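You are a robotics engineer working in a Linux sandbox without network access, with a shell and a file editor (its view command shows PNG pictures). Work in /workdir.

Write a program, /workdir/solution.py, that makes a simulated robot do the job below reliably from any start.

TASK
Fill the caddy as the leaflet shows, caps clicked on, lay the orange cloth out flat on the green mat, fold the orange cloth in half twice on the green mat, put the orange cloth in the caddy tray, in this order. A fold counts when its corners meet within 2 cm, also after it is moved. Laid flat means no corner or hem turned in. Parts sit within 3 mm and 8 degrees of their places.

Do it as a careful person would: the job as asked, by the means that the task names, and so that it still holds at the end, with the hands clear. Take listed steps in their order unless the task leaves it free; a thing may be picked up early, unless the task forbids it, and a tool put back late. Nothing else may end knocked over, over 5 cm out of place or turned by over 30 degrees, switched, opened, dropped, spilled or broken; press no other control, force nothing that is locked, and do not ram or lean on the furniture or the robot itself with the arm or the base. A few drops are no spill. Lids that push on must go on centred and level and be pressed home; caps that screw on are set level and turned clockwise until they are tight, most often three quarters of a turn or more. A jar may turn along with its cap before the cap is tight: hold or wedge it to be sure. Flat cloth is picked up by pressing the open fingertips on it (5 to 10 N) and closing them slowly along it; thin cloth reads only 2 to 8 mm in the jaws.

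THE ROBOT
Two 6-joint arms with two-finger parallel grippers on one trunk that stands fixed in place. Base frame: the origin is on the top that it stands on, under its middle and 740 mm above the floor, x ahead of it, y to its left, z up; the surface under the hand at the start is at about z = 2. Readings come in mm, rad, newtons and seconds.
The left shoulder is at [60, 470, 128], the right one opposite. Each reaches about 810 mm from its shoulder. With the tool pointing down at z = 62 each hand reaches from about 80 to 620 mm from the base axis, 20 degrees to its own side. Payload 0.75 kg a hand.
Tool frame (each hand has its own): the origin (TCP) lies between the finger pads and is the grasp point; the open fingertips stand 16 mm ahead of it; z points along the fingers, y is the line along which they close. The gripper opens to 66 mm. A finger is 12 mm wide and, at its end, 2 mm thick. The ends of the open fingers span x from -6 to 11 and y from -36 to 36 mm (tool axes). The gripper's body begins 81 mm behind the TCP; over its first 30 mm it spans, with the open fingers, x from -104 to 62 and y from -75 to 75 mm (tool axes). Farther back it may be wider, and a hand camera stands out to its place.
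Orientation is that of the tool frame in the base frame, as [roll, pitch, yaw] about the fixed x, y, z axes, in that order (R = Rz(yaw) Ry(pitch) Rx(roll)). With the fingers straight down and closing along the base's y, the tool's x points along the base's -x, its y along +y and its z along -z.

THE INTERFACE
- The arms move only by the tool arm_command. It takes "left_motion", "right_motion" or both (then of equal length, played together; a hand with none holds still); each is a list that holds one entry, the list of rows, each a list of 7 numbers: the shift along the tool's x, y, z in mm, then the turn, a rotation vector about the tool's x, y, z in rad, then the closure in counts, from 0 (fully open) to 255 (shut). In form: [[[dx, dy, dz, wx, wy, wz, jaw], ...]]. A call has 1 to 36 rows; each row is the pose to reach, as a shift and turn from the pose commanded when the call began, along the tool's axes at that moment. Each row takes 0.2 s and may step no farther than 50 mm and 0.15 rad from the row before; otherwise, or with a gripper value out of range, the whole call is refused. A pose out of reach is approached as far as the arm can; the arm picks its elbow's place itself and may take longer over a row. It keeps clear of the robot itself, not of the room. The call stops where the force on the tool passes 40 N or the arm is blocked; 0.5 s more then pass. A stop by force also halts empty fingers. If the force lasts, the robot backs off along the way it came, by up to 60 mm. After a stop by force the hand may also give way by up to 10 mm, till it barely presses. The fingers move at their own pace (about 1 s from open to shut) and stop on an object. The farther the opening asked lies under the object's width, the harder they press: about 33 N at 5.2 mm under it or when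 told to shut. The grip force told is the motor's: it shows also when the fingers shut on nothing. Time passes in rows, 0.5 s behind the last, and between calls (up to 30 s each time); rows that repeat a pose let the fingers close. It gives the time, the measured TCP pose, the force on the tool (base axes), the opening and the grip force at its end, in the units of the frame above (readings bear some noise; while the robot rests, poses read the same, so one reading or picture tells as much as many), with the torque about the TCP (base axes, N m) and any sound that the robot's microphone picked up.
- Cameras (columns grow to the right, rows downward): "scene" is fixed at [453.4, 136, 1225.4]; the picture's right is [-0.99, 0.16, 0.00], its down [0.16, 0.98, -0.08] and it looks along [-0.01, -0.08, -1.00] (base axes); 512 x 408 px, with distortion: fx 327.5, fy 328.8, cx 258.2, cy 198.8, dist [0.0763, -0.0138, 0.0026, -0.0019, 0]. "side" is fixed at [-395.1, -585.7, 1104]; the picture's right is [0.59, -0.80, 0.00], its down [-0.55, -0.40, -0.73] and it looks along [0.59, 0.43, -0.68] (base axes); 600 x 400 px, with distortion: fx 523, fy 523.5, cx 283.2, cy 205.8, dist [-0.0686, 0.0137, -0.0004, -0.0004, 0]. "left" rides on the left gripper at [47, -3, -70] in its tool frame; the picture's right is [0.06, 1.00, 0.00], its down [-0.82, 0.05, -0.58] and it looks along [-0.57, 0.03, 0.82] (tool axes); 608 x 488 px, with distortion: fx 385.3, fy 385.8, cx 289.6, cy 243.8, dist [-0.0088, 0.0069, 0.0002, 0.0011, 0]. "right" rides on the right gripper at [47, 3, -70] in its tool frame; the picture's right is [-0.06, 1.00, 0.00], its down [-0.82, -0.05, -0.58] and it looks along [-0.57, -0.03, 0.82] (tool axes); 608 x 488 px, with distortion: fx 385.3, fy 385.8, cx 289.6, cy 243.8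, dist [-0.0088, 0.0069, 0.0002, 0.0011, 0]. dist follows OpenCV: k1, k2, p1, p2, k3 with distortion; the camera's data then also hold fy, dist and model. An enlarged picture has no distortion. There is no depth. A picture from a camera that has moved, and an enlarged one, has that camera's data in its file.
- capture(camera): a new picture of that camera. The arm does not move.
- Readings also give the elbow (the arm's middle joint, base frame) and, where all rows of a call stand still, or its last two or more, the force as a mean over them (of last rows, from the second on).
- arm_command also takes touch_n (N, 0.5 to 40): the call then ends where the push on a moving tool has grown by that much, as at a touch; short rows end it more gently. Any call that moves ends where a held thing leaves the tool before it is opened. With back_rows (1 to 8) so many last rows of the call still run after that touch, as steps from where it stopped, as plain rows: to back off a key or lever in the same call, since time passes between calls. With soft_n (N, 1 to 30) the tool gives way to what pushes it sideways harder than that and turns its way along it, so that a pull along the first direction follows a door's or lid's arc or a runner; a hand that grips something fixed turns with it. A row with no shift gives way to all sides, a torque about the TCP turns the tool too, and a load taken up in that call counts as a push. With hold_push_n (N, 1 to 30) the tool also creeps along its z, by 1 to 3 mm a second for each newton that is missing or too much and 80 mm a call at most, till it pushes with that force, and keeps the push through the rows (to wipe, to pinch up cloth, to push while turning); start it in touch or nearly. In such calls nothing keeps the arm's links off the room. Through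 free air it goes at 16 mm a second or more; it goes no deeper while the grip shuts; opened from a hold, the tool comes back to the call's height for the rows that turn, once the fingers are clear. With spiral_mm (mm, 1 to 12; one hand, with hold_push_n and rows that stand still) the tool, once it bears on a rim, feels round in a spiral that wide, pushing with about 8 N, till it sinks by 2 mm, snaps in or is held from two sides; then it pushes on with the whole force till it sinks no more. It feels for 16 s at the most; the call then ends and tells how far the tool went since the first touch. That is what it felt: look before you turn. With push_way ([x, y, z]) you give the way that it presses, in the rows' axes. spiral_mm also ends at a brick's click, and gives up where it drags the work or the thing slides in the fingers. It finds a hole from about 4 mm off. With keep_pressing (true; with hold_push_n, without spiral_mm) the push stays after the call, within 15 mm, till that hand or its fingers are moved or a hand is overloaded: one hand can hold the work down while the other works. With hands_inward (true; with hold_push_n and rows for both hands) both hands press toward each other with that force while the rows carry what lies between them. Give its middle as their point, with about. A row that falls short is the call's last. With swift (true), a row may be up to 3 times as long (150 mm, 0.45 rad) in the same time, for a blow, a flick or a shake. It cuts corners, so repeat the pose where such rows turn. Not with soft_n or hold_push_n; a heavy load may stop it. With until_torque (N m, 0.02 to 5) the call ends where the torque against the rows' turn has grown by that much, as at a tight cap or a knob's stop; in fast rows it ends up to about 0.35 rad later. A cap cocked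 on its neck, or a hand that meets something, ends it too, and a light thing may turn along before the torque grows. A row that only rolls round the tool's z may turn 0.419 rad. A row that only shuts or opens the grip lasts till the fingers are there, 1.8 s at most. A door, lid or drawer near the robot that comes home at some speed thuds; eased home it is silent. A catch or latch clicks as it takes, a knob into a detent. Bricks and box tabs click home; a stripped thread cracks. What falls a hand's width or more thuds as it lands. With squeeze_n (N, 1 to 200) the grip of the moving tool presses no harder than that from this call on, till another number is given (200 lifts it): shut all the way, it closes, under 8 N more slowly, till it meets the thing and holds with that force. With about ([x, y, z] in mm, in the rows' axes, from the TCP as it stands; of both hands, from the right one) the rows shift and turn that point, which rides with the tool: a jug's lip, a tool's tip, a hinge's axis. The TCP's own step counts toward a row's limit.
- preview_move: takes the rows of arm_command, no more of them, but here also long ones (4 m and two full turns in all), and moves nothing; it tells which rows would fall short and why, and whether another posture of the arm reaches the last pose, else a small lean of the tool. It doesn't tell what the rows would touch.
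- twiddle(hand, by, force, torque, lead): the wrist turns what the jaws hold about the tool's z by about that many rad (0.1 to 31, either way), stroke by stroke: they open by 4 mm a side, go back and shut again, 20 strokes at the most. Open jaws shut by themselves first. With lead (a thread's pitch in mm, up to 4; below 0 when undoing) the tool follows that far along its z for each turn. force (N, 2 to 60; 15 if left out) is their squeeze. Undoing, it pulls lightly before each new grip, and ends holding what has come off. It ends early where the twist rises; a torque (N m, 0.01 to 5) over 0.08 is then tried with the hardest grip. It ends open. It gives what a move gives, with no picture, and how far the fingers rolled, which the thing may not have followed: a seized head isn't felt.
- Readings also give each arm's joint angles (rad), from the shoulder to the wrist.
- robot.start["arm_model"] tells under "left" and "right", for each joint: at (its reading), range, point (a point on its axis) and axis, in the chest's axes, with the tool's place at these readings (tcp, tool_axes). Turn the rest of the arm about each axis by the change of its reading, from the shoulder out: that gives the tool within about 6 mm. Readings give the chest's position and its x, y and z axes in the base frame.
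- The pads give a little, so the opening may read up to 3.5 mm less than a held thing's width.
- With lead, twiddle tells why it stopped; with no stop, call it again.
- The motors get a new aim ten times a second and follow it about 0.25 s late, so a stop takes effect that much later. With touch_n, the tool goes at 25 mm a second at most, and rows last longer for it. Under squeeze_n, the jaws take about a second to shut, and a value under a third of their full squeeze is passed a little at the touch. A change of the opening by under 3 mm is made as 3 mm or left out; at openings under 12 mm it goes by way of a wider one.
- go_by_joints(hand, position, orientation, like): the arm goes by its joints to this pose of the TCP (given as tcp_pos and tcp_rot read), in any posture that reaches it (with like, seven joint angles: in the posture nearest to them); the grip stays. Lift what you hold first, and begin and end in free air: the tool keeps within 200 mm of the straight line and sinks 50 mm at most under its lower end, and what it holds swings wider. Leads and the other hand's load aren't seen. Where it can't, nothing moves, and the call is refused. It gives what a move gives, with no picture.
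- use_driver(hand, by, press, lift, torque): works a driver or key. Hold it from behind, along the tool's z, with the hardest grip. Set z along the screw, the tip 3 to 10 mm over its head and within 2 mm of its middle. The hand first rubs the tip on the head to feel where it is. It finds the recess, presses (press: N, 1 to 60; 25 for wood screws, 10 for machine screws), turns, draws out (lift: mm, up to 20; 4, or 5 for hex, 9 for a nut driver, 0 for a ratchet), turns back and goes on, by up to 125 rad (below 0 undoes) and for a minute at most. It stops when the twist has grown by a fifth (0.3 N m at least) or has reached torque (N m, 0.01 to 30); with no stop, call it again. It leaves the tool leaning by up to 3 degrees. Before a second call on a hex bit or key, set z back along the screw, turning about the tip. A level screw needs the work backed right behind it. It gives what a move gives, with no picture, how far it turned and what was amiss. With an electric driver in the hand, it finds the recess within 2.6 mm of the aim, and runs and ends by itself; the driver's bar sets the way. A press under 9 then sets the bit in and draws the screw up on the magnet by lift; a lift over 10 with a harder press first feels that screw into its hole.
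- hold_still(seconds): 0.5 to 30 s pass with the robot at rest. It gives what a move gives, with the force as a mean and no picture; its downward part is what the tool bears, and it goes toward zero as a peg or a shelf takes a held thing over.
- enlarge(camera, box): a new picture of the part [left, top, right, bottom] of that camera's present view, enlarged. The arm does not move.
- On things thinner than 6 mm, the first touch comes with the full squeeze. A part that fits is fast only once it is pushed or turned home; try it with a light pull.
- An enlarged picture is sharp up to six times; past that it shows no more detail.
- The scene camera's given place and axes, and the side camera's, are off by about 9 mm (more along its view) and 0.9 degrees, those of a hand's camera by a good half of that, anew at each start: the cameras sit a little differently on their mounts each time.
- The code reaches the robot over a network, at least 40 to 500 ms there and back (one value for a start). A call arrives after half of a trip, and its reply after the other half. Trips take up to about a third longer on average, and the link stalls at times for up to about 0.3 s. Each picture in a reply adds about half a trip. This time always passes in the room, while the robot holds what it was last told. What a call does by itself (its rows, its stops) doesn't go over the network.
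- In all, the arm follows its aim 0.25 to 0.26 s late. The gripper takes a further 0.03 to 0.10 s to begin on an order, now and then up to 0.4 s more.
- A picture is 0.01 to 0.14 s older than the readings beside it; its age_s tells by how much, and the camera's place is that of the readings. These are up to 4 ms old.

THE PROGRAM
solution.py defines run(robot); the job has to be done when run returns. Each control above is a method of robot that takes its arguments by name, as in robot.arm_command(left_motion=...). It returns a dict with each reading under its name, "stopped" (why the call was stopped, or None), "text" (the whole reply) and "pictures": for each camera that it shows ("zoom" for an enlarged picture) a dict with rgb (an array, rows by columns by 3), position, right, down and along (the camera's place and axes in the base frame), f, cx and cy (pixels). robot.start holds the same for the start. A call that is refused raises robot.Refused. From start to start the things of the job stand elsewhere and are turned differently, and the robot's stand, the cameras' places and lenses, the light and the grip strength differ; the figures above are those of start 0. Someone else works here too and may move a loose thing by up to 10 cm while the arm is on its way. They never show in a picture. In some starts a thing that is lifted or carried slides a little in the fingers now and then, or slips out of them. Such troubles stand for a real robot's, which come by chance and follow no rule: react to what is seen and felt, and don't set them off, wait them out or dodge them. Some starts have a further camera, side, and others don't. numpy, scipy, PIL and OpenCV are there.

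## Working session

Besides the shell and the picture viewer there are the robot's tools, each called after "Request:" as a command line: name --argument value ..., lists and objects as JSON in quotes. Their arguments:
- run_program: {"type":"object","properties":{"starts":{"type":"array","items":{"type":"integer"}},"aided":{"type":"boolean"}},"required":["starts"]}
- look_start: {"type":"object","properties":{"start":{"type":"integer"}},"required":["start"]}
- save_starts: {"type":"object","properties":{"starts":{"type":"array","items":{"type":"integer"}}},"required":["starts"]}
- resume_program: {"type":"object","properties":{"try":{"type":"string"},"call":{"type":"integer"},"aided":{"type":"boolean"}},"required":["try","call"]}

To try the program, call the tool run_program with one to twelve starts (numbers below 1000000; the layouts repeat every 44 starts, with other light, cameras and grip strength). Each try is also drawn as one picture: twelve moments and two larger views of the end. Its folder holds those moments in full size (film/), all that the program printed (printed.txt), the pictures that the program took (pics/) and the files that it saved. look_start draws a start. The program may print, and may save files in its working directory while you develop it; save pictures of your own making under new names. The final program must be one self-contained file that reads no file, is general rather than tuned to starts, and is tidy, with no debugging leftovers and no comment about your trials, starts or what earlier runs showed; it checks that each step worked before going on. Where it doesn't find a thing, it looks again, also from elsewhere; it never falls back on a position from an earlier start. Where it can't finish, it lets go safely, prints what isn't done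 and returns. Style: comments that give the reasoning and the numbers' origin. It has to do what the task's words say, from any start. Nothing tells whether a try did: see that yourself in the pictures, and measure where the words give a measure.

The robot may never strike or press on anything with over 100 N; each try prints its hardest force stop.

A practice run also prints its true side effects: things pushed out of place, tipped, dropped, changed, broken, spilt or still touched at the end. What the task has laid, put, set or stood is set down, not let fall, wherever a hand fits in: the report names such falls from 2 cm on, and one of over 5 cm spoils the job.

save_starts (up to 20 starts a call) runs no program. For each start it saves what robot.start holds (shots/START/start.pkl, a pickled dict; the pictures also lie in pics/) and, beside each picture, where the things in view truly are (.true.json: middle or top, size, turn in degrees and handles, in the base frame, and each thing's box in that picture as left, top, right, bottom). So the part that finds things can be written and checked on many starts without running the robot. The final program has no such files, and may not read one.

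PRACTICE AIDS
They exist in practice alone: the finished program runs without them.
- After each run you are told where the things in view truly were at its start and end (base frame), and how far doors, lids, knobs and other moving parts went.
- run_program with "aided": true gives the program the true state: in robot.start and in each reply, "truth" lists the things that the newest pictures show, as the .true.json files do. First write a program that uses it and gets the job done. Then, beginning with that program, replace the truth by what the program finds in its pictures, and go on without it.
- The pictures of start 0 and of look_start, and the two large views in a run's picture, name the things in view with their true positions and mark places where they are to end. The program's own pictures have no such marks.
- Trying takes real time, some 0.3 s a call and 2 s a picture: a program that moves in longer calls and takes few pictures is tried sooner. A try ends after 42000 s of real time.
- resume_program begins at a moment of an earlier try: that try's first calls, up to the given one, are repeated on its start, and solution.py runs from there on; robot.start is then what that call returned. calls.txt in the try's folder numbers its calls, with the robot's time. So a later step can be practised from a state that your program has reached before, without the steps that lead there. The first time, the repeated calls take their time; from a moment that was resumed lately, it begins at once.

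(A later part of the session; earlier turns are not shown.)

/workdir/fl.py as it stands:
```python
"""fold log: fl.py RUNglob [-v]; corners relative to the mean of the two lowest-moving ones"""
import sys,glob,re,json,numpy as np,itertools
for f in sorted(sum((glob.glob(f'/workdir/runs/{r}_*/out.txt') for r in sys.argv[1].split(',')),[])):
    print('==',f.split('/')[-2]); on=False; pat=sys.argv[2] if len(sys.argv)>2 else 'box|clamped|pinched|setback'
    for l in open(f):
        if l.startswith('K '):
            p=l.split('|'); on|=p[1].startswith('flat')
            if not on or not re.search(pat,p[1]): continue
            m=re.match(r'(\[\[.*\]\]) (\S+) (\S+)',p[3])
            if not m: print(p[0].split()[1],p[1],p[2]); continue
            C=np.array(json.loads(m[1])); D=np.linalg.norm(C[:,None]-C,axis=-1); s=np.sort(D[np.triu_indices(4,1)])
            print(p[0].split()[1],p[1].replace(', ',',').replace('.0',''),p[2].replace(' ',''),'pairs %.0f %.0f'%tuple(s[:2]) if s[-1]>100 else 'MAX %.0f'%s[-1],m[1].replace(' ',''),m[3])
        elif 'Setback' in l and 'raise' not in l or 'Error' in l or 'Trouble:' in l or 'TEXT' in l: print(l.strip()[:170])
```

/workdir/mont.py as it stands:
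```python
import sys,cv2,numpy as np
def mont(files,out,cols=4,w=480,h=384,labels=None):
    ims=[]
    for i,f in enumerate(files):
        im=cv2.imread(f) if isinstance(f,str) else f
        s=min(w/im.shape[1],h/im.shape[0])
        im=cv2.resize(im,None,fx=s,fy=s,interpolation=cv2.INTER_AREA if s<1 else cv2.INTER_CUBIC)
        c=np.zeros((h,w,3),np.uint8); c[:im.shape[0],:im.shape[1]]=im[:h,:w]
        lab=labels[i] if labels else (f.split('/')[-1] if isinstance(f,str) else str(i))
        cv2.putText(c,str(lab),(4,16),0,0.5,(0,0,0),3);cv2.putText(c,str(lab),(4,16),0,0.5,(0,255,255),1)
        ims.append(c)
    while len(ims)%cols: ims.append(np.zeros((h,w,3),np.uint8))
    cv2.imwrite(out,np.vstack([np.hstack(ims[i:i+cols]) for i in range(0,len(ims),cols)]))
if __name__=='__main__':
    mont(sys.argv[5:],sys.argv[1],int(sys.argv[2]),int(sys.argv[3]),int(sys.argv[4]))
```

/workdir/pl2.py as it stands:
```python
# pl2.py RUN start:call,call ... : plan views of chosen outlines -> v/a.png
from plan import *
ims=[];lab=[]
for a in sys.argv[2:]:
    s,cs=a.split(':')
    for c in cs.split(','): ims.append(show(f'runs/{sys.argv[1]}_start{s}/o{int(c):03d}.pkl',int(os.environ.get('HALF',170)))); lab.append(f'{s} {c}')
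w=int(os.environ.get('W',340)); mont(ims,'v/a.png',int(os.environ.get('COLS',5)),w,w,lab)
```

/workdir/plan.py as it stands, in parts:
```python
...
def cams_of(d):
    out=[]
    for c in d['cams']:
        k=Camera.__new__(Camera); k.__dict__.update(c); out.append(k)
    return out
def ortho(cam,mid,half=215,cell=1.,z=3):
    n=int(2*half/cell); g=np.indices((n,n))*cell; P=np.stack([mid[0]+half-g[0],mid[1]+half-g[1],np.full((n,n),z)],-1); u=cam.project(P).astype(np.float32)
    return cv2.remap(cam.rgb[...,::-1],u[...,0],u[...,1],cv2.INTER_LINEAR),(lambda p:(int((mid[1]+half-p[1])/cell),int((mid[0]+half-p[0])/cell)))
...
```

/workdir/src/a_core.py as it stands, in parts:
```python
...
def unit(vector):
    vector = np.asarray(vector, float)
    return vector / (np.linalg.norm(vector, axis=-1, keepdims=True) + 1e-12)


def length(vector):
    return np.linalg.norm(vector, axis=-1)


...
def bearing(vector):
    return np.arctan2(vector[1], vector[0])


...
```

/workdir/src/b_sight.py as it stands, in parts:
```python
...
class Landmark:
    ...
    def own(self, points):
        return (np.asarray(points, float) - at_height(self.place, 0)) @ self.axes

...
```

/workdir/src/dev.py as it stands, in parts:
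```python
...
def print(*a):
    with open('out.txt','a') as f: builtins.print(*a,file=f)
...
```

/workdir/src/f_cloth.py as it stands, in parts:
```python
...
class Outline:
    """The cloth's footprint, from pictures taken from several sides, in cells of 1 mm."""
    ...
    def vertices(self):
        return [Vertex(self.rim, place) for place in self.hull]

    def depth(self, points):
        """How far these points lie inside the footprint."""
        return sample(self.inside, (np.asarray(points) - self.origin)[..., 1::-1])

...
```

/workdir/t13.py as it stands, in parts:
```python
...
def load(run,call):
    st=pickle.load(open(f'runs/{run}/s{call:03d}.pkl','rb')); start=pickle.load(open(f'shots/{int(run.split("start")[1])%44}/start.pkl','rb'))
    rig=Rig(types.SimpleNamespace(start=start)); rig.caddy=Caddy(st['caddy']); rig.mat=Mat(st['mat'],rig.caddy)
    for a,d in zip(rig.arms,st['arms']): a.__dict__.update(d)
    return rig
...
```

View /workdir/v/a.png

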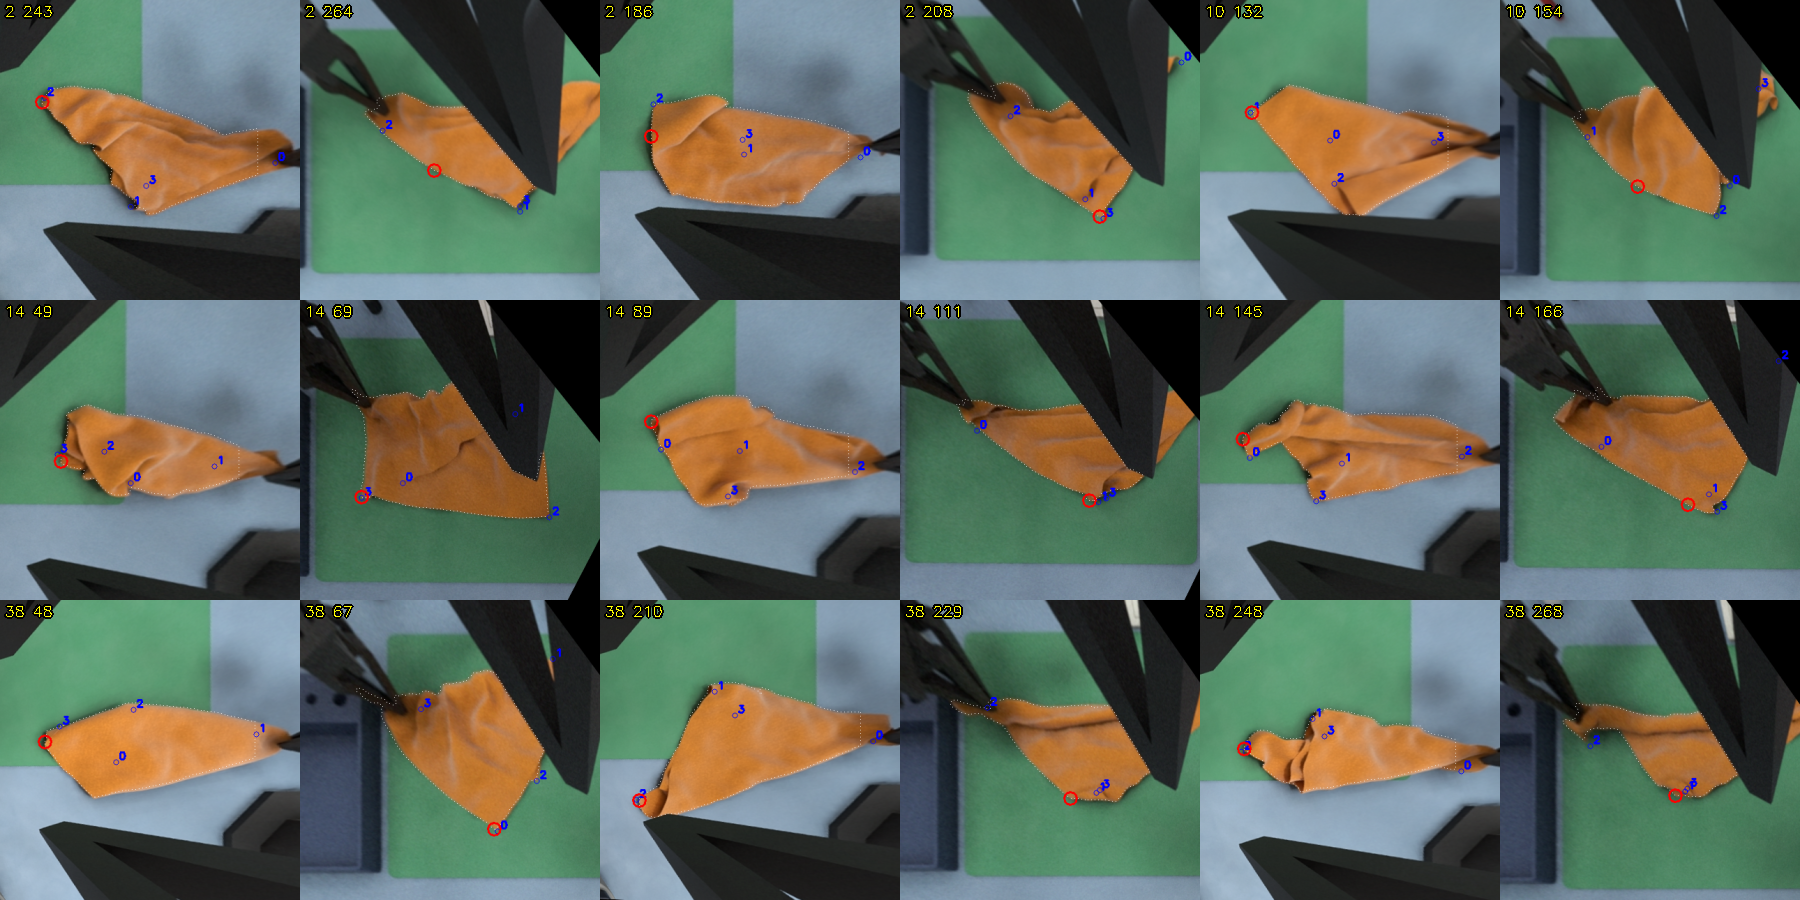

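```bash
cd /workdir; cat > fw.py <<'EOF'
"""flaws per own corner over the square checks: fw.py RUNS"""
import sys,glob,re,json,numpy as np
for f in sorted(sum((glob.glob(f'/workdir/runs/{r}_*/out.txt') for r in sys.argv[1].split(',')),[])):
    out=[]; last=''
    for l in open(f):
        if not l.startswith('K '): continue
        p=l.split('|')
        if p[1].startswith('stroked'): out.append('+' if json.loads(p[1][8:])[0][0]>0 else '-')
        if p[1].startswith('pair'): out.append(' PAIR ')
        if p[1].startswith('trail'): out.append(' T'+p[1].split()[1][1]+' ')
        if p[1].startswith('flat'): out.append(' FLAT')
        m=re.match(r'square (\S+) sides \[(.*?)\] flaws \[(.*?)\]',p[1])
        if m and float(m[1])>0.8:
            C=np.array(json.loads(re.match(r'(\[\[.*\]\])',p[3])[1])); fl=np.array(m[3].split(),float)
            order=[np.argmax(C[:,:2]@w) for w in ([1,1],[1,-1],[-1,-1],[-1,1])]; own=np.zeros(4); own[order]=fl
            sides=np.linalg.norm(C-np.roll(C,1,0),axis=1)
            out.append('['+' '.join('%.0f'%v if v>1.9 else '.' for v in own)+'|%.0f]'%sides.min())
    s=''.join(out)
    if '[' in s: print(f.split('/')[-2][:3],f.split('/')[-2][9:],s)
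EOF
python3 fw.py 054,055 | head -30
```

```text
054 1  T1 [4 . . .|263]+[. . . 3|262]-[. . . .|271] FLAT
054 10  T3  T1 [. . . .|239] PAIR [. . . .|264]+[. . . .|272] FLAT
054 14  T1 [3 . . .|263]+[. . . .|265]-[. . . .|274] FLAT
054 2  T1  T1  T1 [. . 3 .|263]+[. . . .|268]
054 22  T1  T1 [. . . .|256]+[. . . .|264]-[. . . .|262]+[. . . .|271] FLAT
054 23  T1 [. 2 . 2|220] T0 [. 4 . .|218]+[. 2 . .|261]-[. 4 . .|260]+[. 2 . .|265]-[. 4 . .|262] PAIR [. 4 . .|262]
054 3  T1 [4 . . .|261]+[. . . .|267]-[. . . .|273]+[. . . .|273] FLAT
054 33  T1 [2 . . .|264]+[. . . .|273] FLAT
054 38  T1 [. . 4 .|263]+[. . . .|268]-[. . . .|269]+[. . . .|271] FLAT
055 1  T1 [4 . . .|261]+[. . . .|268]-[. . . .|269]+[. . . .|270] FLAT
055 10  T3  T3  T3  T2 [. . . .|249]+[. . . .|262]-[. . . .|268]
055 22  T1  T1 [2 . . 6|266]+[. . . .|269]-[. . . 3|273]+[. . . .|273]-[. . . 10|272] PAIR [. 2 . .|257]-[2 . . .|269]
055 23  T1  T0 [. . 26 4|207] PAIR [. . . .|252]-[. . . .|267]+[. . . .|270] FLAT
055 26  T1  T2  T1 [. 4 . .|248]+[. 3 . .|260]-[. 2 . .|261]+[. . . .|265]-[. . . .|267] PAIR 
055 3  T1 [. . . 2|264]+[. . . .|267]-[. . . .|272]+[. . . .|273] FLAT
055 33  T1 [. 2 . 6|249]+[. . . 6|259]-[. 2 . .|265]+[. . . 3|265]-[. . . .|272] FLAT
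055 35  T1 [. 4 . .|253]+[. 4 . .|261]-[6 4 . .|257]+[. 4 . .|261]-[4 5 . .|257] PAIR [. 4 . 2|258]+[2 5 . .|263]-[. 5 . 3|261]+[. 5 . .|258]-[. 4 7 .|261] PAIR [. . . 3|269]
055 38  T1  T0 [. 5 . 2|236]+[2 3 . 3|239]-[. 4 . 4|243]+[. 2 . 4|242]-[. 4 . 3|242] T0  T0  T3 
055 9  T1 [2 . . 2|257]+[. . . .|271]-[. . . .|273] FLAT
```

```bash
cd /workdir; W=300 COLS=6 HALF=215 python3 pl2.py 055 14:77,133,191,242 2:80,155,232,272 22:95 38:75,129,237,304 10:38,80,122,162 23:131 2>&1 | head -3
```

```text
(no output)
```

View /workdir/v/a.png

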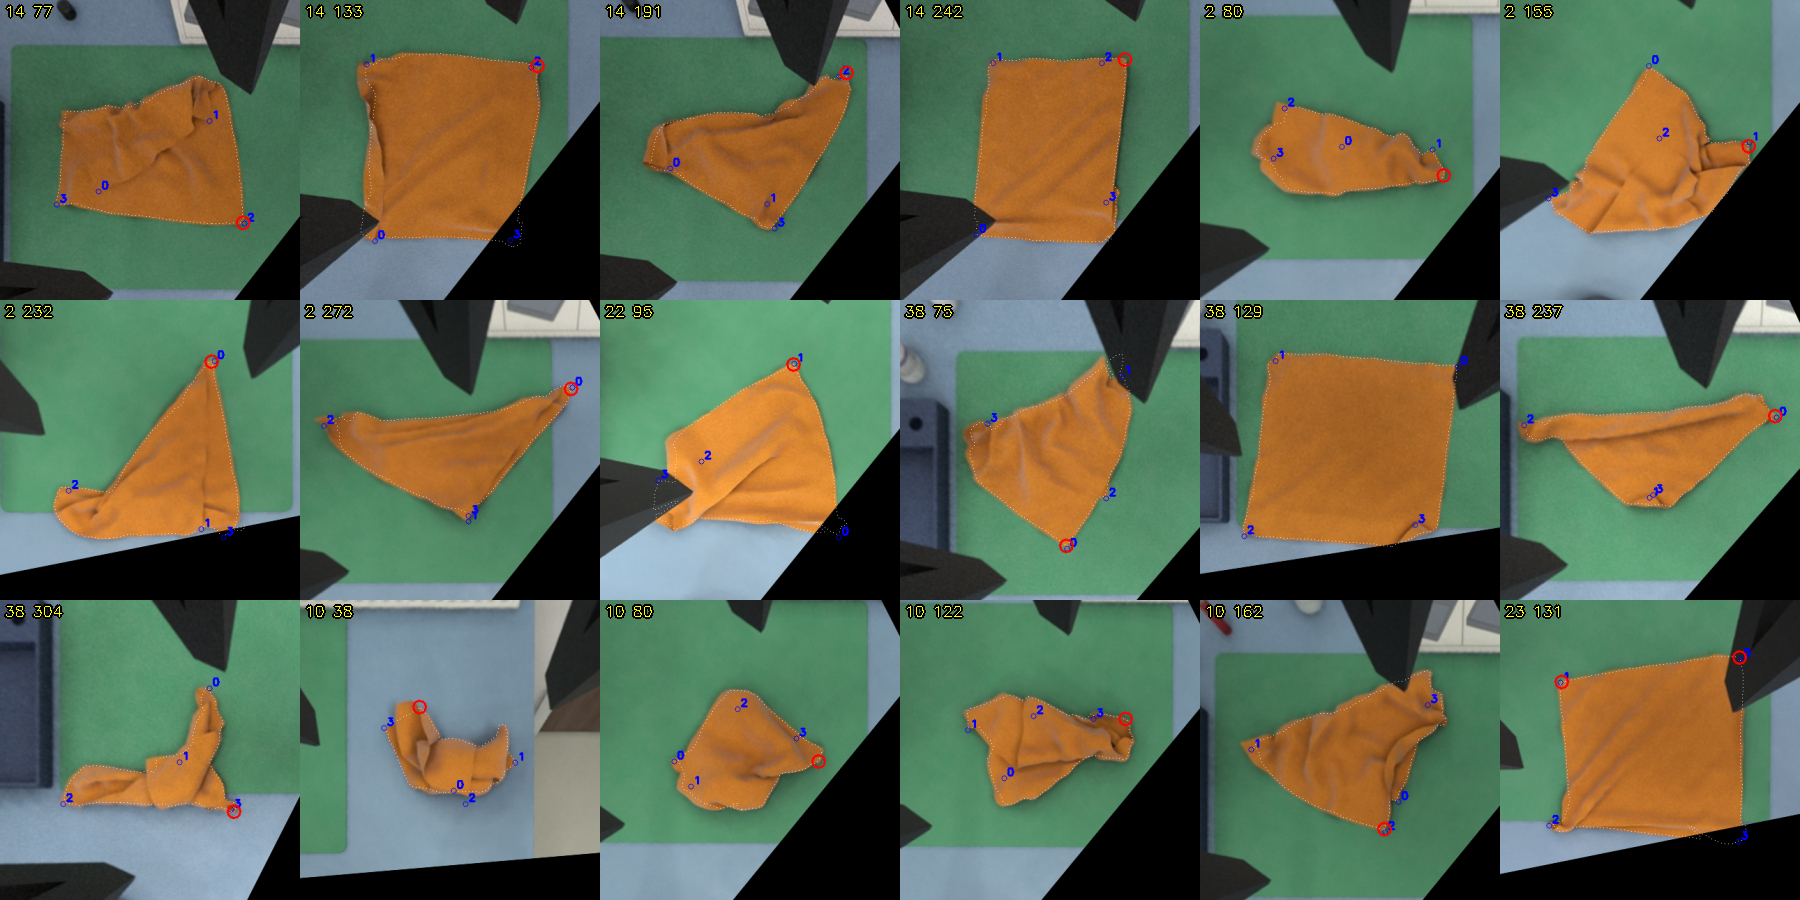

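```bash
cd /workdir; sed -n 1,60p dry4.py | cut -c1-260; cat off.py | head -20 | cut -c1-200; grep -n "def reaches" -A8 src/a_core.py; grep -n "def follows" -A12 src/a_core.py;  grep -n "def joints_for" -A26 src/a_core.py
```

```text
"""kinematic dry run of the cloth work on synthetic pictures: python3 dry4.py [rims]"""
import sys,os,types,builtins,pickle,time,traceback
src=open('/workdir/solution.py').read(); G={}; exec(src,G); globals().update(G); print=builtins.print; G['print']=print
os.makedirs('/tmp/dry',exist_ok=True); os.chdir('/tmp/dry'); S={}
def play(self,plans,jaws=None,free=True,**o):
    for arm,plan in plans.items():
        Q=np.array([arm.q]+list(plan)); st=np.abs(np.diff(Q,axis=0)).max(); arm.q=arm.goal=Q[-1]; g=[S['w'].gap(arm.truly(q)) for q in Q[1:]]
        if Q[1:,2].min()<.5 or np.abs(Q[1:,4]).min()<.2 or st>.35 or (min(g)<6 and S['tag'] not in('pinched','in')):
            print('  WARN',S['tag'],arm.name,(arm.truly(Q[1+np.argmin(g)])[0]).round(),'elbow %.2f pitch %.2f step %.2f gap %.0f'%(Q[1:,2].min(),np.abs(Q[1:,4]).min(),st,min(g)))
    from scipy.spatial import cKDTree
    n=len(next(iter(plans.values()))); d=999
    for k in range(n):
        P=[a.truly(plans[a][k] if a in plans else a.q) for a in self.arms]
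        if length(P[0][0]-P[1][0])<400:
            P=[p[0]+HAND@p[1].T for p in P]; d=min(d,cKDTree(P[0]).query(P[1])[0].min())
    if d<15: print('  HANDS',S['tag'],round(d))
    return dict(stopped=None,text='')
def picture(s,a):
    c=a.lens.placed(*a.eye(a.pose)); im=np.zeros((488,608,3),np.uint8); im[:]=(70,150,90); cv2.fillPoly(im,[c.project(S['poly'][c.depth(S['poly'])>30]).astype(np.int32)],(220,130,40)); c.rgb=im; return c
def send(s,rows,**k):
    for a,r in rows.items():
        if 'push_way' in k and abs((a.aim[1]@k['push_way'])[2])<.5: continue
    return dict(stopped=None,text='')
Arm.width=property(lambda s:2.,lambda s,v:None); Rig.play=play; Rig.send=send; Rig.fix_aim=lambda s,a:None; Rig.settle=lambda *a,**k:None; Rig.picture=picture; Rig.look=picture
def note(s,tag,o=None,pair=()):
    S['tag']=tag[:12]
    if pair: S['pair']=tag+' '+' '.join('c%d:%.0f/%.2f'%(np.argmin(length(S['C']-v.place)),length(S['C']-v.place).min(),v.belief) for v in pair)
ClothHands.note=note; ClothHands.shot=lambda s,t,*a:note(s,t)
def rect(c,u,a,b):
    v=np.cross(Z,u); K=[c+u*a/2*i+v*b/2*j for i,j in((1,1),(1,-1),(-1,-1),(-1,1),(1,1))]; return np.vstack([np.linspace(K[k],K[k+1],30) for k in range(4)])
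def make(my):
    rig=Rig(types.SimpleNamespace(start=pickle.load(open('/workdir/shots/0/start.pkl','rb')),Refused=KeyError)); rig.caddy=Caddy((337,my+320,0)); rig.mat=Mat((374,my,0),rig.caddy)
    S['tag']='home'; w=S['w']=Folding(rig); rig.go_home(rig.arms); return rig,w
def attempt(name,f):
    S['tag']=name
    try: f()
    except Trouble as e: print("  TROUBLE",name,S["tag"],e,[f.lineno for f in traceback.extract_tb(e.__traceback__)],traceback.extract_tb(e.__traceback__)[-2].line[:90])
if len(sys.argv)==1:
  for my in (-40,-90,-140):
    rig,w=make(my)
    for dx,a in ((0,0),(18,.12),(-18,-.12)):
        print(my,dx,a); S['poly']=rect(w.spot+dx*X,level(a),276,276); S['C']=S['poly'][:120:30]; o=w.look(w.spot)
        for sg in (1,-1): attempt('stroke%d'%sg,lambda:w.stroke(o,sg,36))
        attempt('fold1',lambda:w.fold_first(o)); attempt('letgo',w.let_go)
        attempt('lay',lambda:w.lay(o,w.plan_lay(o,w.vertices(o)))); attempt('trail',lambda:w.trail(o,w.vertices(o))); w.tried=[]; w.released=[]; w.led=None
else:
  for f,rim,V,area,C,tag in pickle.load(open('/workdir/cache_o.pkl','rb')):
    rig,w=make(round(pickle.load(open('/workdir/'+f,'rb'))['mat'][1]/50+.8)*50-40); S['poly']=rim; S['C']=C; S['pair']='trail'; o=w.look(rim.mean(0)); t=time.time(); vs=w.vertices(o)
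    pp=area>22000 and w.plan_lay(o,vs); print(f[5:-4].replace('_start',':'),area//1000,S['pair'],'%.1fs'%(time.time()-t) if time.time()-t>2 else '')
    attempt('go',lambda:w.lay(o,pp) if pp else w.trail(o,vs))
# offline helpers
import pickle,glob,sys,time,json,os
exec(''.join(open(f).read() for f in sorted(glob.glob('/workdir/src/[a-z]_*.py'))))
np.set_printoptions(suppress=True,linewidth=200,precision=1)
def pic(f):
    d=json.load(open(f[:-4]+'.json')); d['rgb']=cv2.imread(f)[...,::-1].copy(); return d
class Fake:
    def __init__(s,run):
        st=int(run.split('start')[1]); s.start=pickle.load(open(f'/workdir/shots/{st%44}/start.pkl','rb')); s.log=pickle.load(open(run+'/log.pkl','rb'))
        s.files=[f for f in sorted(glob.glob(run+'/pics/*.png')) if not os.path.basename(f).startswith('000_')]
        T=json.load(open(f'/workdir/shots/{st%44}/pics/000_scene.true.json')); T=T['things'] if isinstance(T,dict) else T
        s.my=[t for t in T if t['name']=='green mat'][0]['top'][1]
    def shots(s):
        last=s.start; k=0
        for n,l in enumerate(s.log):
            if l['call'] in('capture','enlarge'):
                yield n+1,l['kw']['camera'],l['call'],s.files[k],last,l; k+=1
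            else: last=l
def overlay(seen):
    im=seen.camera.rgb[...,::-1].copy(); E,shown,found,px=seen.debug
242:    def reaches(self, pose, elbow=0.45):
243-        """Whether the pose can be had with elbow and wrist bent; straight, they fall short of commands."""
244-        q = self.joints_for(pose)
245-        return q is not None and q[2] > elbow and q[4] > 0.22
246-
247-    def follows(self, poses):
248-        """Whether the tool can go through these poses along straight lines, with no joint passing its end."""
249-        plan = [self.joints_for(between(a, b, share), 0.05) for a, b in zip(poses, poses[1:]) for share in np.linspace(0, 1, 7)]
250-        return all(q is not None for q in plan) and np.abs(np.diff(plan, axis=0)).max() < 1.2
247:    def follows(self, poses):
248-        """Whether the tool can go through these poses along straight lines, with no joint passing its end."""
249-        plan = [self.joints_for(between(a, b, share), 0.05) for a, b in zip(poses, poses[1:]) for share in np.linspace(0, 1, 7)]
250-        return all(q is not None for q in plan) and np.abs(np.diff(plan, axis=0)).max() < 1.2
251-
252-    def read_camera(self, camera):
253-        """A picture's own pose is free of the readings' noise, so it gives the joints best."""
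254-        axes = camera.axes @ self.mount[1].T
255-        q = self.inverse((camera.position - axes @ self.mount[0], axes))
256-        if q is not None and np.abs(q - self.q).max() < 0.1:
257-            self.q = q
258-
259-    def true_mount(self, errors=None):
230:    def joints_for(self, pose, slack=0.0):
231-        """What the joints have to read for the tool to be truly at this pose; None out of reach.
232-
233-        A joint that would pass its end by less than `slack` stays at that end.
234-        """
235-        tilt = turn([self.errors[13], self.errors[14], 0]).T
236-        true_q = self.inverse((self.shoulder + tilt @ (pose[0] - self.shoulder - self.errors[10:13]), tilt @ pose[1]))
237-        if true_q is None:
238-            return None
239-        q = true_q - self.joint_errors(true_q - self.errors[:6])
240-        return np.clip(q, LOWEST, HIGHEST) if np.all((q > LOWEST - slack) & (q < HIGHEST + slack)) else None
241-
242-    def reaches(self, pose, elbow=0.45):
243-        """Whether the pose can be had with elbow and wrist bent; straight, they fall short of commands."""
244-        q = self.joints_for(pose)
245-        return q is not None and q[2] > elbow and q[4] > 0.22
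246-
247-    def follows(self, poses):
248-        """Whether the tool can go through these poses along straight lines, with no joint passing its end."""
249-        plan = [self.joints_for(between(a, b, share), 0.05) for a, b in zip(poses, poses[1:]) for share in np.linspace(0, 1, 7)]
250-        return all(q is not None for q in plan) and np.abs(np.diff(plan, axis=0)).max() < 1.2
251-
252-    def read_camera(self, camera):
253-        """A picture's own pose is free of the readings' noise, so it gives the joints best."""
254-        axes = camera.axes @ self.mount[1].T
255-        q = self.inverse((camera.position - axes @ self.mount[0], axes))
256-        if q is not None and np.abs(q - self.q).max() < 0.1:
```

```bash
cd /workdir; cat > pairs.py <<'EOF'
"""for every saved whole-cloth outline of middling area: which true neighbour pairs show as hull vertices, with flaws"""
from plan import *
import itertools,re
rows=[]
for f in sorted(sum((glob.glob(f'runs/{r}_*/o*.pkl') for r in sys.argv[1].split(',')),[])):
    d=pickle.load(open(f,'rb'))
    if not re.match('trail|pair',d['tag']): continue
    o=Outline(cams_of(d),d['around']); a=o.area/276**2
    if a<0.33: continue
    V=o.vertices(); C=d['C']; out=[]
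    for p,q in itertools.combinations(V,2):
        line=p.place-q.place; L=length(line)
        if not 190<L<300: continue
        aside=np.cross(Z,unit(line)); aside*=np.sign((p.place-o.middle)@aside); beyond=((o.rim-p.place)@aside).max()
        i,j=(np.argmin(length(C-v.place)) for v in (p,q)); e=max(length(C[i]-p.place),length(C[j]-q.place)); true=e<16 and (i-j)%2==1
        sag=-o.depth(np.linspace(p.place,q.place,20)).min()
        if beyond<25 and (true or max(p.flaw,q.flaw)<3): out.append('%s%d%d L%.0f f%.1f,%.1f b%.0f s%.0f a%.0f'%('*' if true else 'x',i,j,L,p.flaw,q.flaw,beyond,sag,np.degrees(bearing(aside))))
    print(f[5:8],f.split('/')[1][9:],f[-7:-4],d['tag'][:1],'%.2f'%a,' | '.join(out))
EOF
python3 pairs.py 055,054,053,051 2>&1 | cut -c1-220 | head -70
```

```text
051 10 147 t 0.56 *12 L196 f1.4,0.7 b1 s14 a131 | *32 L248 f5.1,0.7 b3 s12 a-143
051 14 097 p 0.72 x30 L268 f2.9,1.6 b17 s-1 a180 | *21 L266 f0.6,0.4 b9 s-1 a32 | *10 L273 f0.4,1.6 b11 s-1 a-69
051 2 228 t 0.67 x30 L225 f2.1,1.0 b1 s18 a-178 | *30 L243 f6.9,1.0 b24 s1 a176 | x21 L209 f1.6,2.6 b11 s-1 a23 | x10 L259 f2.6,1.0 b22 s-1 a-76
051 2 284 t 0.81 *23 L267 f0.9,3.4 b6 s-1 a-171 | *03 L260 f1.0,3.4 b2 s7 a-80
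051 2 325 t 0.41 *23 L226 f1.3,3.7 b12 s6 a134 | *03 L239 f3.1,3.7 b9 s5 a-147
051 2 364 t 0.42 *23 L224 f1.6,4.2 b11 s5 a134 | *01 L195 f1.8,4.9 b11 s1 a-138 | *03 L246 f1.8,4.2 b16 s4 a-142
051 38 095 t 0.65 *32 L251 f4.1,0.9 b4 s8 a-179 | *12 L275 f0.7,0.9 b4 s-1 a-80
051 38 272 p 0.87 *32 L256 f1.1,1.9 b2 s8 a90 | *30 L270 f1.1,1.5 b5 s-1 a-179 | *21 L262 f1.9,3.4 b18 s-1 a-3 | *10 L237 f3.4,1.5 b3 s22 a-88
051 38 365 p 0.97 *03 L271 f0.8,0.5 b3 s1 a-180 | *01 L260 f0.8,4.2 b1 s3 a-90 | *32 L271 f0.5,1.1 b3 s1 a89 | *21 L266 f1.1,4.2 b14 s-1 a-2
053 10 056 t 0.41 
053 14 078 t 0.34 x23 L224 f1.9,2.4 b6 s4 a-16
053 14 137 t 0.83 *32 L272 f0.8,0.3 b7 s-0 a90 | *30 L227 f0.8,1.5 b-0 s3 a-178 | x21 L239 f0.3,2.1 b2 s3 a0 | x10 L266 f2.1,1.5 b4 s7 a-93
053 14 194 t 0.76 x03 L196 f0.9,2.1 b6 s18 a93 | x32 L250 f2.1,0.7 b9 s-1 a13
053 14 213 t 0.43 
053 19 069 t 0.38 x23 L269 f0.5,1.6 b2 s10 a-171
053 2 083 t 0.43 *32 L267 f0.9,1.1 b12 s-1 a-15
053 26 095 t 0.84 *03 L254 f3.0,0.5 b7 s1 a-179 | x01 L228 f3.0,1.1 b5 s19 a-94 | *32 L274 f0.5,1.2 b7 s-1 a85 | *30 L261 f0.5,1.9 b20 s-1 a-175 | x21 L245 f1.2,1.1 b18 s-1 a-9 | x10 L212 f1.1,1.9 b3 s23 a-92
054 10 146 p 0.88 *03 L261 f1.5,1.7 b1 s6 a159 | *32 L269 f1.7,0.5 b4 s1 a64 | *21 L235 f0.5,0.6 b3 s9 a-26
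054 2 126 t 0.43 *12 L241 f2.7,5.6 b6 s5 a-88 | *23 L272 f5.6,23.3 b4 s-1 a175 | *23 L273 f5.6,23.3 b12 s-1 a173
054 22 067 t 0.38 x21 L210 f3.0,1.8 b10 s-1 a-11 | x21 L222 f3.0,2.0 b17 s-1 a-14 | x10 L217 f2.2,2.5 b15 s2 a-171
054 23 097 t 0.88 *32 L263 f2.5,0.6 b2 s2 a83 | *30 L271 f2.5,0.6 b2 s3 a174 | *21 L215 f0.6,2.6 b2 s1 a-7 | *10 L264 f2.6,0.6 b20 s-1 a-85
054 23 221 p 0.98 *32 L277 f0.7,1.0 b3 s-1 a179 | *30 L272 f0.7,0.5 b1 s2 a-91 | *21 L265 f1.0,3.5 b3 s-1 a86 | *21 L276 f1.0,5.5 b16 s-1 a84 | *10 L267 f3.5,0.5 b9 s-1 a1 | *10 L253 f5.5,0.5 b1 s2 a-1
054 26 069 t 0.34 x13 L192 f0.9,1.4 b2 s15 a-154
054 26 109 t 0.40 x21 L251 f1.2,2.0 b17 s3 a-16 | x13 L274 f2.0,2.8 b21 s-1 a-158
054 26 129 t 0.40 x21 L251 f1.2,1.7 b18 s3 a-16 | x13 L275 f1.7,2.4 b21 s-1 a-158 | x13 L290 f1.7,2.2 b24 s-1 a-160 | x13 L257 f2.7,2.4 b8 s6 a-163 | x13 L272 f2.7,2.2 b15 s4 a-165
054 26 169 t 0.35 x01 L200 f0.8,2.0 b19 s5 a-23 | x13 L230 f2.0,2.7 b8 s3 a-156
054 35 068 t 0.40 *21 L222 f0.7,6.1 b8 s4 a-21 | *23 L223 f0.7,8.5 b20 s-1 a80
054 35 235 t 0.63 *03 L263 f3.1,5.3 b19 s3 a179 | *12 L223 f1.1,0.9 b21 s-0 a18 | *23 L242 f0.9,5.3 b4 s2 a-87
054 9 099 t 0.38 *32 L271 f3.0,0.9 b17 s2 a-179 | *30 L220 f3.0,2.6 b7 s15 a177 | x12 L218 f1.9,0.9 b23 s-1 a-83 | *12 L211 f2.8,0.9 b3 s12 a-89
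055 10 162 t 0.43 x13 L271 f1.2,2.6 b9 s4 a24 | x13 L257 f1.7,2.6 b3 s6 a23
055 14 077 t 0.56 *23 L266 f0.3,1.7 b7 s2 a174
055 14 133 t 0.79 x30 L228 f2.7,1.6 b7 s4 a176 | x32 L257 f2.7,0.7 b8 s6 a-96 | *01 L252 f6.6,2.2 b17 s8 a92 | x01 L243 f1.6,2.2 b4 s12 a88 | *12 L243 f2.2,0.7 b16 s-1 a-1
055 14 191 t 0.42 x03 L200 f1.6,1.7 b5 s6 a152 | *23 L246 f1.2,1.7 b21 s-1 a-115
055 14 242 t 0.67 *01 L236 f1.1,2.1 b5 s2 a86 | *01 L250 f1.1,1.9 b7 s-1 a84 | x12 L196 f2.1,0.7 b13 s-1 a4
055 2 155 t 0.49 *30 L236 f3.4,2.0 b0 s19 a52
055 2 174 t 0.49 *30 L236 f3.2,0.8 b-0 s19 a52 | x01 L205 f0.8,1.8 b7 s22 a-42
055 2 232 t 0.44 
055 2 272 t 0.39 *03 L231 f6.8,2.3 b7 s1 a-129 | *30 L229 f2.3,6.8 b17 s-0 a-126
055 22 095 t 0.56 *01 L253 f1.6,0.5 b18 s-1 a-75
055 22 219 p 0.98 *03 L274 f0.6,9.8 b1 s2 a179 | *01 L272 f0.6,0.6 b3 s0 a-92 | *32 L274 f9.8,0.9 b1 s2 a87 | *21 L268 f0.9,0.6 b2 s0 a-1
055 23 131 p 0.81 *32 L268 f3.7,25.9 b9 s8 a178 | *32 L278 f3.7,25.9 b9 s2 a176 | *30 L260 f3.7,1.3 b4 s7 a-88 | *32 L244 f4.8,25.9 b-0 s10 a176 | *32 L253 f4.8,25.9 b7 s6 a174 | *21 L214 f25.9,1.1 b8 s14 a89 | *21 L206 
055 26 233 p 0.97 *23 L266 f1.4,1.0 b1 s2 a180 | *21 L274 f1.4,1.8 b12 s-1 a-89 | *21 L267 f1.4,1.7 b5 s1 a-92 | *30 L271 f1.0,0.9 b5 s-1 a88 | *01 L253 f0.9,1.8 b1 s3 a0 | *01 L265 f0.9,1.7 b7 s0 a-1
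055 35 157 p 0.97 *32 L272 f0.7,0.7 b2 s1 a87 | *30 L272 f0.7,4.4 b2 s-0 a-180 | *21 L256 f0.7,4.6 b3 s0 a-1 | *21 L269 f0.7,4.7 b15 s-1 a-4 | *10 L268 f4.6,4.4 b12 s-1 a-89 | *10 L254 f4.7,4.4 b3 s2 a-92
055 35 253 p 0.97 *21 L261 f6.9,4.5 b3 s6 a89 | *21 L273 f6.9,5.8 b15 s6 a87 | *23 L273 f6.9,1.6 b2 s7 a-180 | *10 L269 f4.5,0.9 b12 s-1 a2 | *10 L256 f5.8,0.9 b6 s2 a-1 | *03 L268 f0.9,1.6 b4 s1 a-90
055 38 075 t 0.46 
055 38 197 t 0.95 x32 L276 f2.7,1.3 b18 s-1 a179 | x30 L246 f2.7,1.3 b2 s-1 a-98 | *21 L264 f1.3,2.9 b4 s1 a80 | *21 L274 f1.3,5.0 b16 s-1 a78 | *10 L266 f2.9,1.3 b8 s-1 a-4 | *10 L253 f5.0,1.3 b1 s3 a-6
055 38 237 t 0.39 
```

```bash
cd /workdir; for r in 054_start14 054_start3 054_start10 054_start1 054_start22 054_start33; do echo -n "$r "; grep "|box" runs/$r/out.txt | awk '{printf "%s ", $2}'; echo; done; cat > t41.py <<'EOF'
from plan import *
ims=[];lab=[]
for a in sys.argv[1:]:
    r,s,c=a.split(':'); d=pickle.load(open(f'runs/{r}_start{s}/o{int(c):03d}.pkl','rb')); cams=cams_of(d); o=Outline(cams,d['around']); mid=(o.rim.max(0)+o.rim.min(0))/2
    for cam in cams[:2]:
        im,px=ortho(cam,mid,100,.5,8)
        for i,k in enumerate(d['C']): cv2.circle(im,px(k),3,(255,0,0),1); cv2.putText(im,str(i),px(k+[4,-4,0]),0,.4,(255,0,0),1)
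        ims.append(im); lab.append(a)
mont(ims,'v/a.png',6,300,300,lab)
EOF
```

```text
054_start14 #160 #182 #200 
054_start3 #166 #191 #210 
054_start10 #212 #236 #255 
054_start1 #153 #174 #193 
054_start22 #211 #231 #250 
054_start33 #145 
```

```bash
cd /workdir; python3 t41.py 054:14:182 054:3:191 054:10:236 055:1:201 055:23:247 055:3:192 055:9:194 054:1:174 054:22:231 2>&1 | head -3
```

```text
(no output)
```

View /workdir/v/a.png

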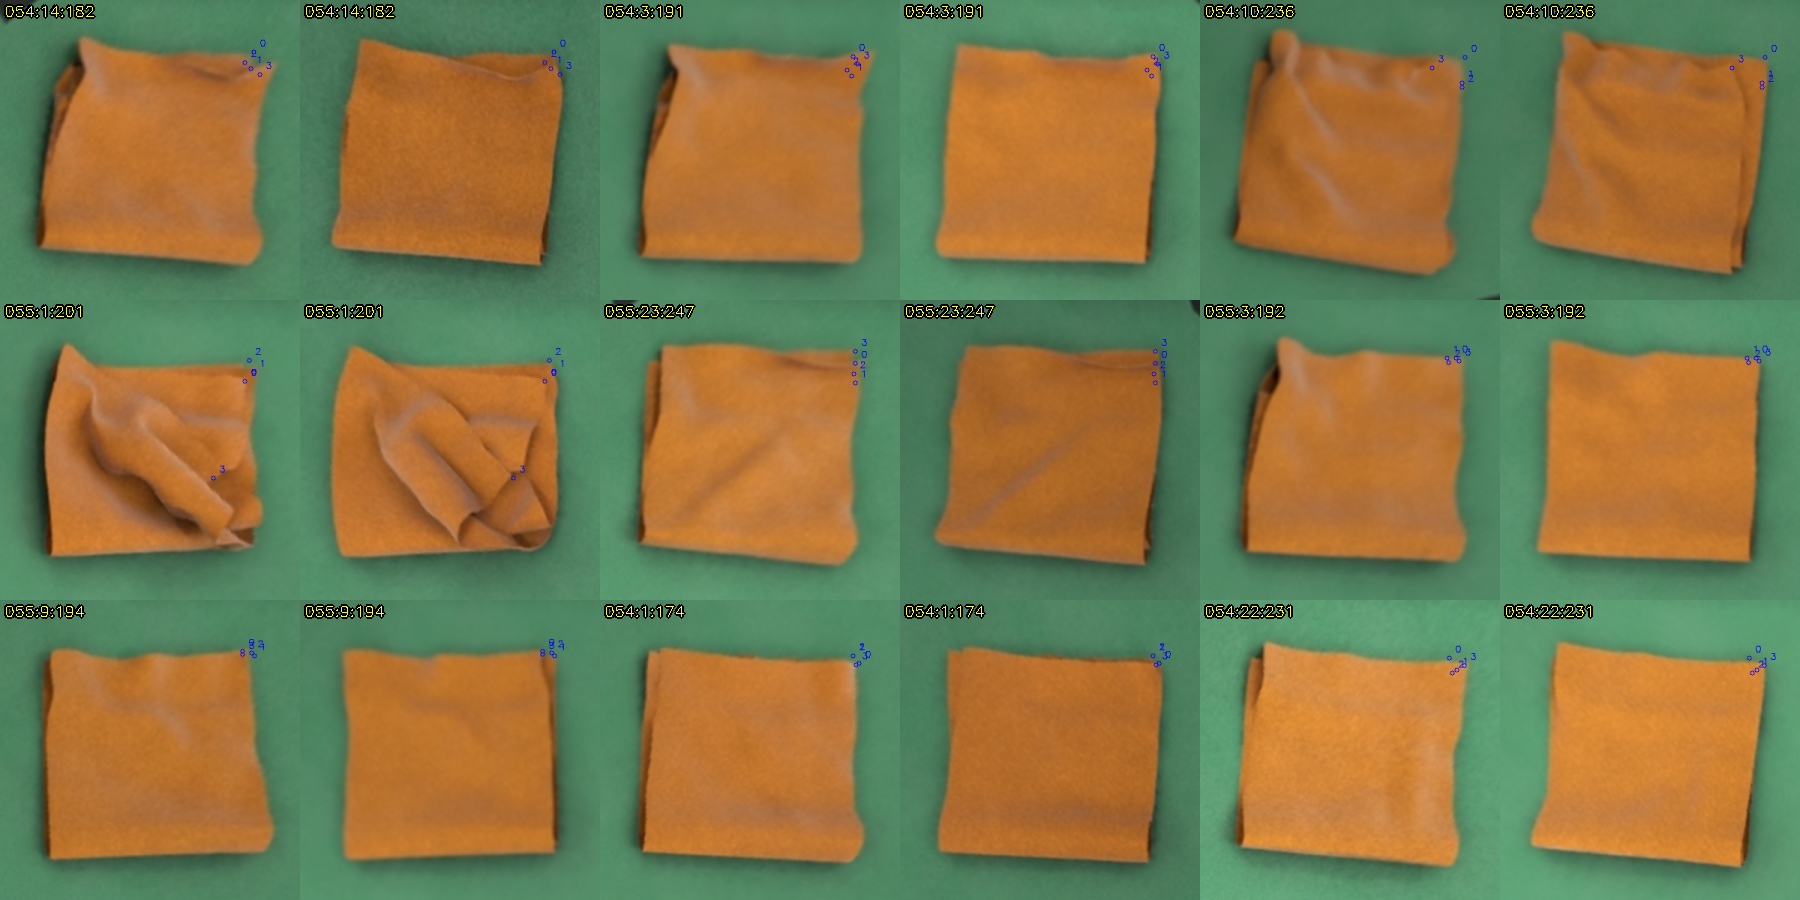

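```bash
cd /workdir; python3 fl.py 054,055 'box|pinched|^in|^off|^down' | grep -v -e TEXT -e Trouble -e Setback -e 'box .2[78]' | awk '/^==/{h=$0;next}{if(h)print h;h="";print}' | sed 's/\[[0-9,]*,-*[0-9]*,,*[0-9]*\] *\[[0-9,]*,-*[0-9]*,,*[0-9]*\]//; s/hidden [0-9]*//; s/\[[0-9.]*,[0-9.]*\] MAX/MAX/' | cut -c1-150 | head -70
```

```text
== 054_start1
#169 off   MAX 8 [[475,-167,3],[480,-163,4],[480,-163,3],[474,-165,8]] 19.0
#174 box [137. 140.] fill 0.976   MAX 8 [[475,-167,3],[480,-163,4],[480,-163,3],[474,-165,8]] 19.0
#182 down   MAX 8 [[475,-167,3],[480,-163,4],[480,-163,3],[474,-165,8]] 19.0
#183 pinched   MAX 7 [[484,-170,3],[489,-165,4],[488,-165,3],[484,-167,8]] 21.0
#187 in   MAX 11 [[278,204,6],[285,197,6],[284,197,5],[281,206,10]] 35.0
#189 off   MAX 12 [[277,205,6],[284,197,6],[283,197,5],[279,207,10]] 23.0
#193 box [150. 137.] fill 0.945   MAX 12 [[277,205,6],[284,197,6],[283,197,5],[279,207,10]] 23.0
== 054_start10
#231 off   MAX 25 [[490,-160,3],[473,-158,4],[470,-158,3],[483,-138,12]] 24.0
#236 box [144. 139.] fill 0.958   MAX 25 [[490,-160,3],[473,-158,4],[470,-158,3],[483,-138,12]] 24.0
#244 down   MAX 25 [[490,-160,3],[473,-158,4],[470,-158,3],[483,-138,12]] 24.0
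#245 pinched   MAX 26 [[492,-160,3],[477,-158,4],[472,-158,3],[486,-138,11]] 24.0
#249 in   MAX 32 [[296,150,11],[286,151,10],[283,153,5],[310,169,13]] 29.0
#251 off   MAX 32 [[296,150,11],[286,151,10],[283,153,5],[310,169,12]] 27.0
#255 box [159. 134.] fill 0.888   MAX 32 [[296,150,11],[286,151,10],[283,153,5],[310,169,12]] 27.0
== 054_start14
#177 off   MAX 22 [[487,-167,3],[476,-165,4],[480,-161,3],[472,-171,19]] 27.0
#182 box [139. 137.] fill 0.941   MAX 22 [[487,-167,3],[476,-165,4],[480,-161,3],[472,-171,19]] 27.0
#189 down   MAX 22 [[487,-167,3],[476,-165,4],[480,-161,3],[472,-171,19]] 27.0
#190 pinched   MAX 22 [[493,-169,3],[482,-166,4],[486,-162,3],[478,-172,19]] 27.0
#194 in   MAX 29 [[279,192,5],[276,195,5],[279,194,5],[265,212,20]] 31.0
#196 off   MAX 29 [[278,193,5],[275,196,5],[278,195,5],[264,213,20]] 31.0
#200 box [151. 138.] fill 0.926   MAX 29 [[278,193,5],[275,196,5],[278,195,5],[264,213,20]] 31.0
== 054_start22
#226 off   MAX 12 [[497,-151,5],[489,-156,3],[487,-153,3],[492,-161,10]] 19.0
#231 box [135. 140.] fill 0.970   MAX 12 [[497,-151,5],[489,-156,3],[487,-153,3],[492,-161,10]] 19.0
#239 down   MAX 12 [[497,-151,5],[489,-156,3],[487,-153,3],[492,-161,10]] 19.0
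#240 pinched   MAX 10 [[499,-151,4],[492,-156,4],[489,-154,3],[494,-159,6]] 36.0
#244 in   MAX 9 [[299,200,8],[291,198,6],[290,200,5],[294,204,10]] 41.0
#246 off   MAX 9 [[300,200,8],[291,198,6],[291,200,5],[294,202,11]] 26.0
#250 box [149. 134.] fill 0.955   MAX 9 [[300,200,8],[291,198,6],[291,200,5],[294,202,11]] 26.0
== 054_start3
#186 off   MAX 18 [[501,-160,3],[488,-159,3],[492,-156,3],[496,-163,19]] 26.0
#191 box [140. 138.] fill 0.931   MAX 18 [[501,-160,3],[488,-159,3],[492,-156,3],[496,-163,19]] 26.0
#199 down   MAX 18 [[501,-160,3],[488,-159,3],[492,-156,3],[496,-163,19]] 26.0
#200 pinched   MAX 18 [[508,-163,3],[495,-162,3],[499,-159,3],[502,-166,19]] 25.0
#204 in   MAX 16 [[285,193,8],[283,197,7],[285,194,5],[282,199,20]] 27.0
#206 off   MAX 16 [[285,193,7],[283,197,7],[285,195,5],[282,199,20]] 24.0
#210 box [151. 132.] fill 0.947   MAX 16 [[285,193,7],[283,197,7],[285,195,5],[282,199,20]] 24.0
== 054_start38
#184 off   MAX 13 [[486,-201,3],[487,-202,4],[494,-208,5],[492,-212,6]] 17.0
#189 box [138. 143.] fill 0.967   MAX 13 [[486,-201,3],[487,-202,4],[494,-208,5],[492,-212,6]] 17.0
#195 down   MAX 13 [[486,-201,3],[487,-202,4],[494,-208,5],[492,-212,6]] 17.0
#196 pinched   MAX 10 [[493,-202,3],[494,-202,4],[501,-208,5],[498,-210,6]] 24.0
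#201 in   MAX 8 [[290,103,5],[292,104,9],[292,103,10],[290,106,12]] 33.0
#203 off   MAX 6 [[290,103,5],[292,104,8],[292,102,10],[290,105,11]] 28.0
#207 box [146. 134.] fill 0.956   MAX 6 [[290,103,5],[292,104,8],[292,102,10],[290,105,11]] 28.0
== 055_start1
#196 off   MAX 83 [[483,-148,8],[489,-154,12],[497,-151,3],[418,-127,15]] 50.0
#201 box [134. 138.] fill 0.914   MAX 83 [[483,-148,8],[489,-154,12],[497,-151,3],[418,-127,15]] 50.0
#209 down   MAX 83 [[483,-148,8],[489,-154,12],[497,-151,3],[418,-127,15]] 37.0
#211 pinched   MAX 70 [[490,-146,8],[494,-152,12],[498,-151,3],[431,-136,17]] 38.0
#217 in   MAX 74 [[288,215,11],[280,213,14],[280,208,5],[266,279,22]] 33.0
#220 off   MAX 72 [[287,216,10],[279,214,14],[278,209,5],[263,278,21]] 33.0
#224 box [154. 139.] fill 0.909   MAX 72 [[287,216,10],[279,214,14],[278,209,5],[263,278,21]] 33.0
== 055_start23
#242 off   MAX 22 [[493,-152,3],[480,-152,3],[486,-151,21],[501,-152,9]] 21.0
#247 box [142. 139.] fill 0.947   MAX 22 [[493,-152,3],[480,-152,3],[486,-151,21],[501,-152,9]] 21.0
#255 down   MAX 22 [[493,-152,3],[480,-152,3],[486,-151,21],[501,-152,9]] 21.0
#257 pinched   MAX 22 [[500,-157,3],[487,-156,3],[494,-156,20],[508,-159,9]] 21.0
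#262 in   MAX 19 [[273,195,7],[271,202,5],[270,207,22],[272,194,14]] 39.0
#265 off   MAX 19 [[273,195,7],[271,202,5],[270,207,22],[272,194,14]] 22.0
#269 box [148. 133.] fill 0.945   MAX 19 [[273,195,7],[271,202,5],[270,207,22],[272,194,14]] 22.0
== 055_start3
#187 off   MAX 10 [[498,-158,4],[498,-152,4],[495,-153,3],[496,-160,9]] 29.0
#192 box [136. 137.] fill 0.956   MAX 10 [[498,-158,4],[498,-152,4],[495,-153,3],[496,-160,9]] 29.0
#201 down   MAX 10 [[498,-158,4],[498,-152,4],[495,-153,3],[496,-160,9]] 29.0
#203 pinched   MAX 11 [[505,-160,3],[507,-153,3],[503,-155,3],[503,-162,8]] 29.0
#208 in   MAX 17 [[279,195,8],[284,194,6],[282,195,5],[272,206,10]] 36.0
```

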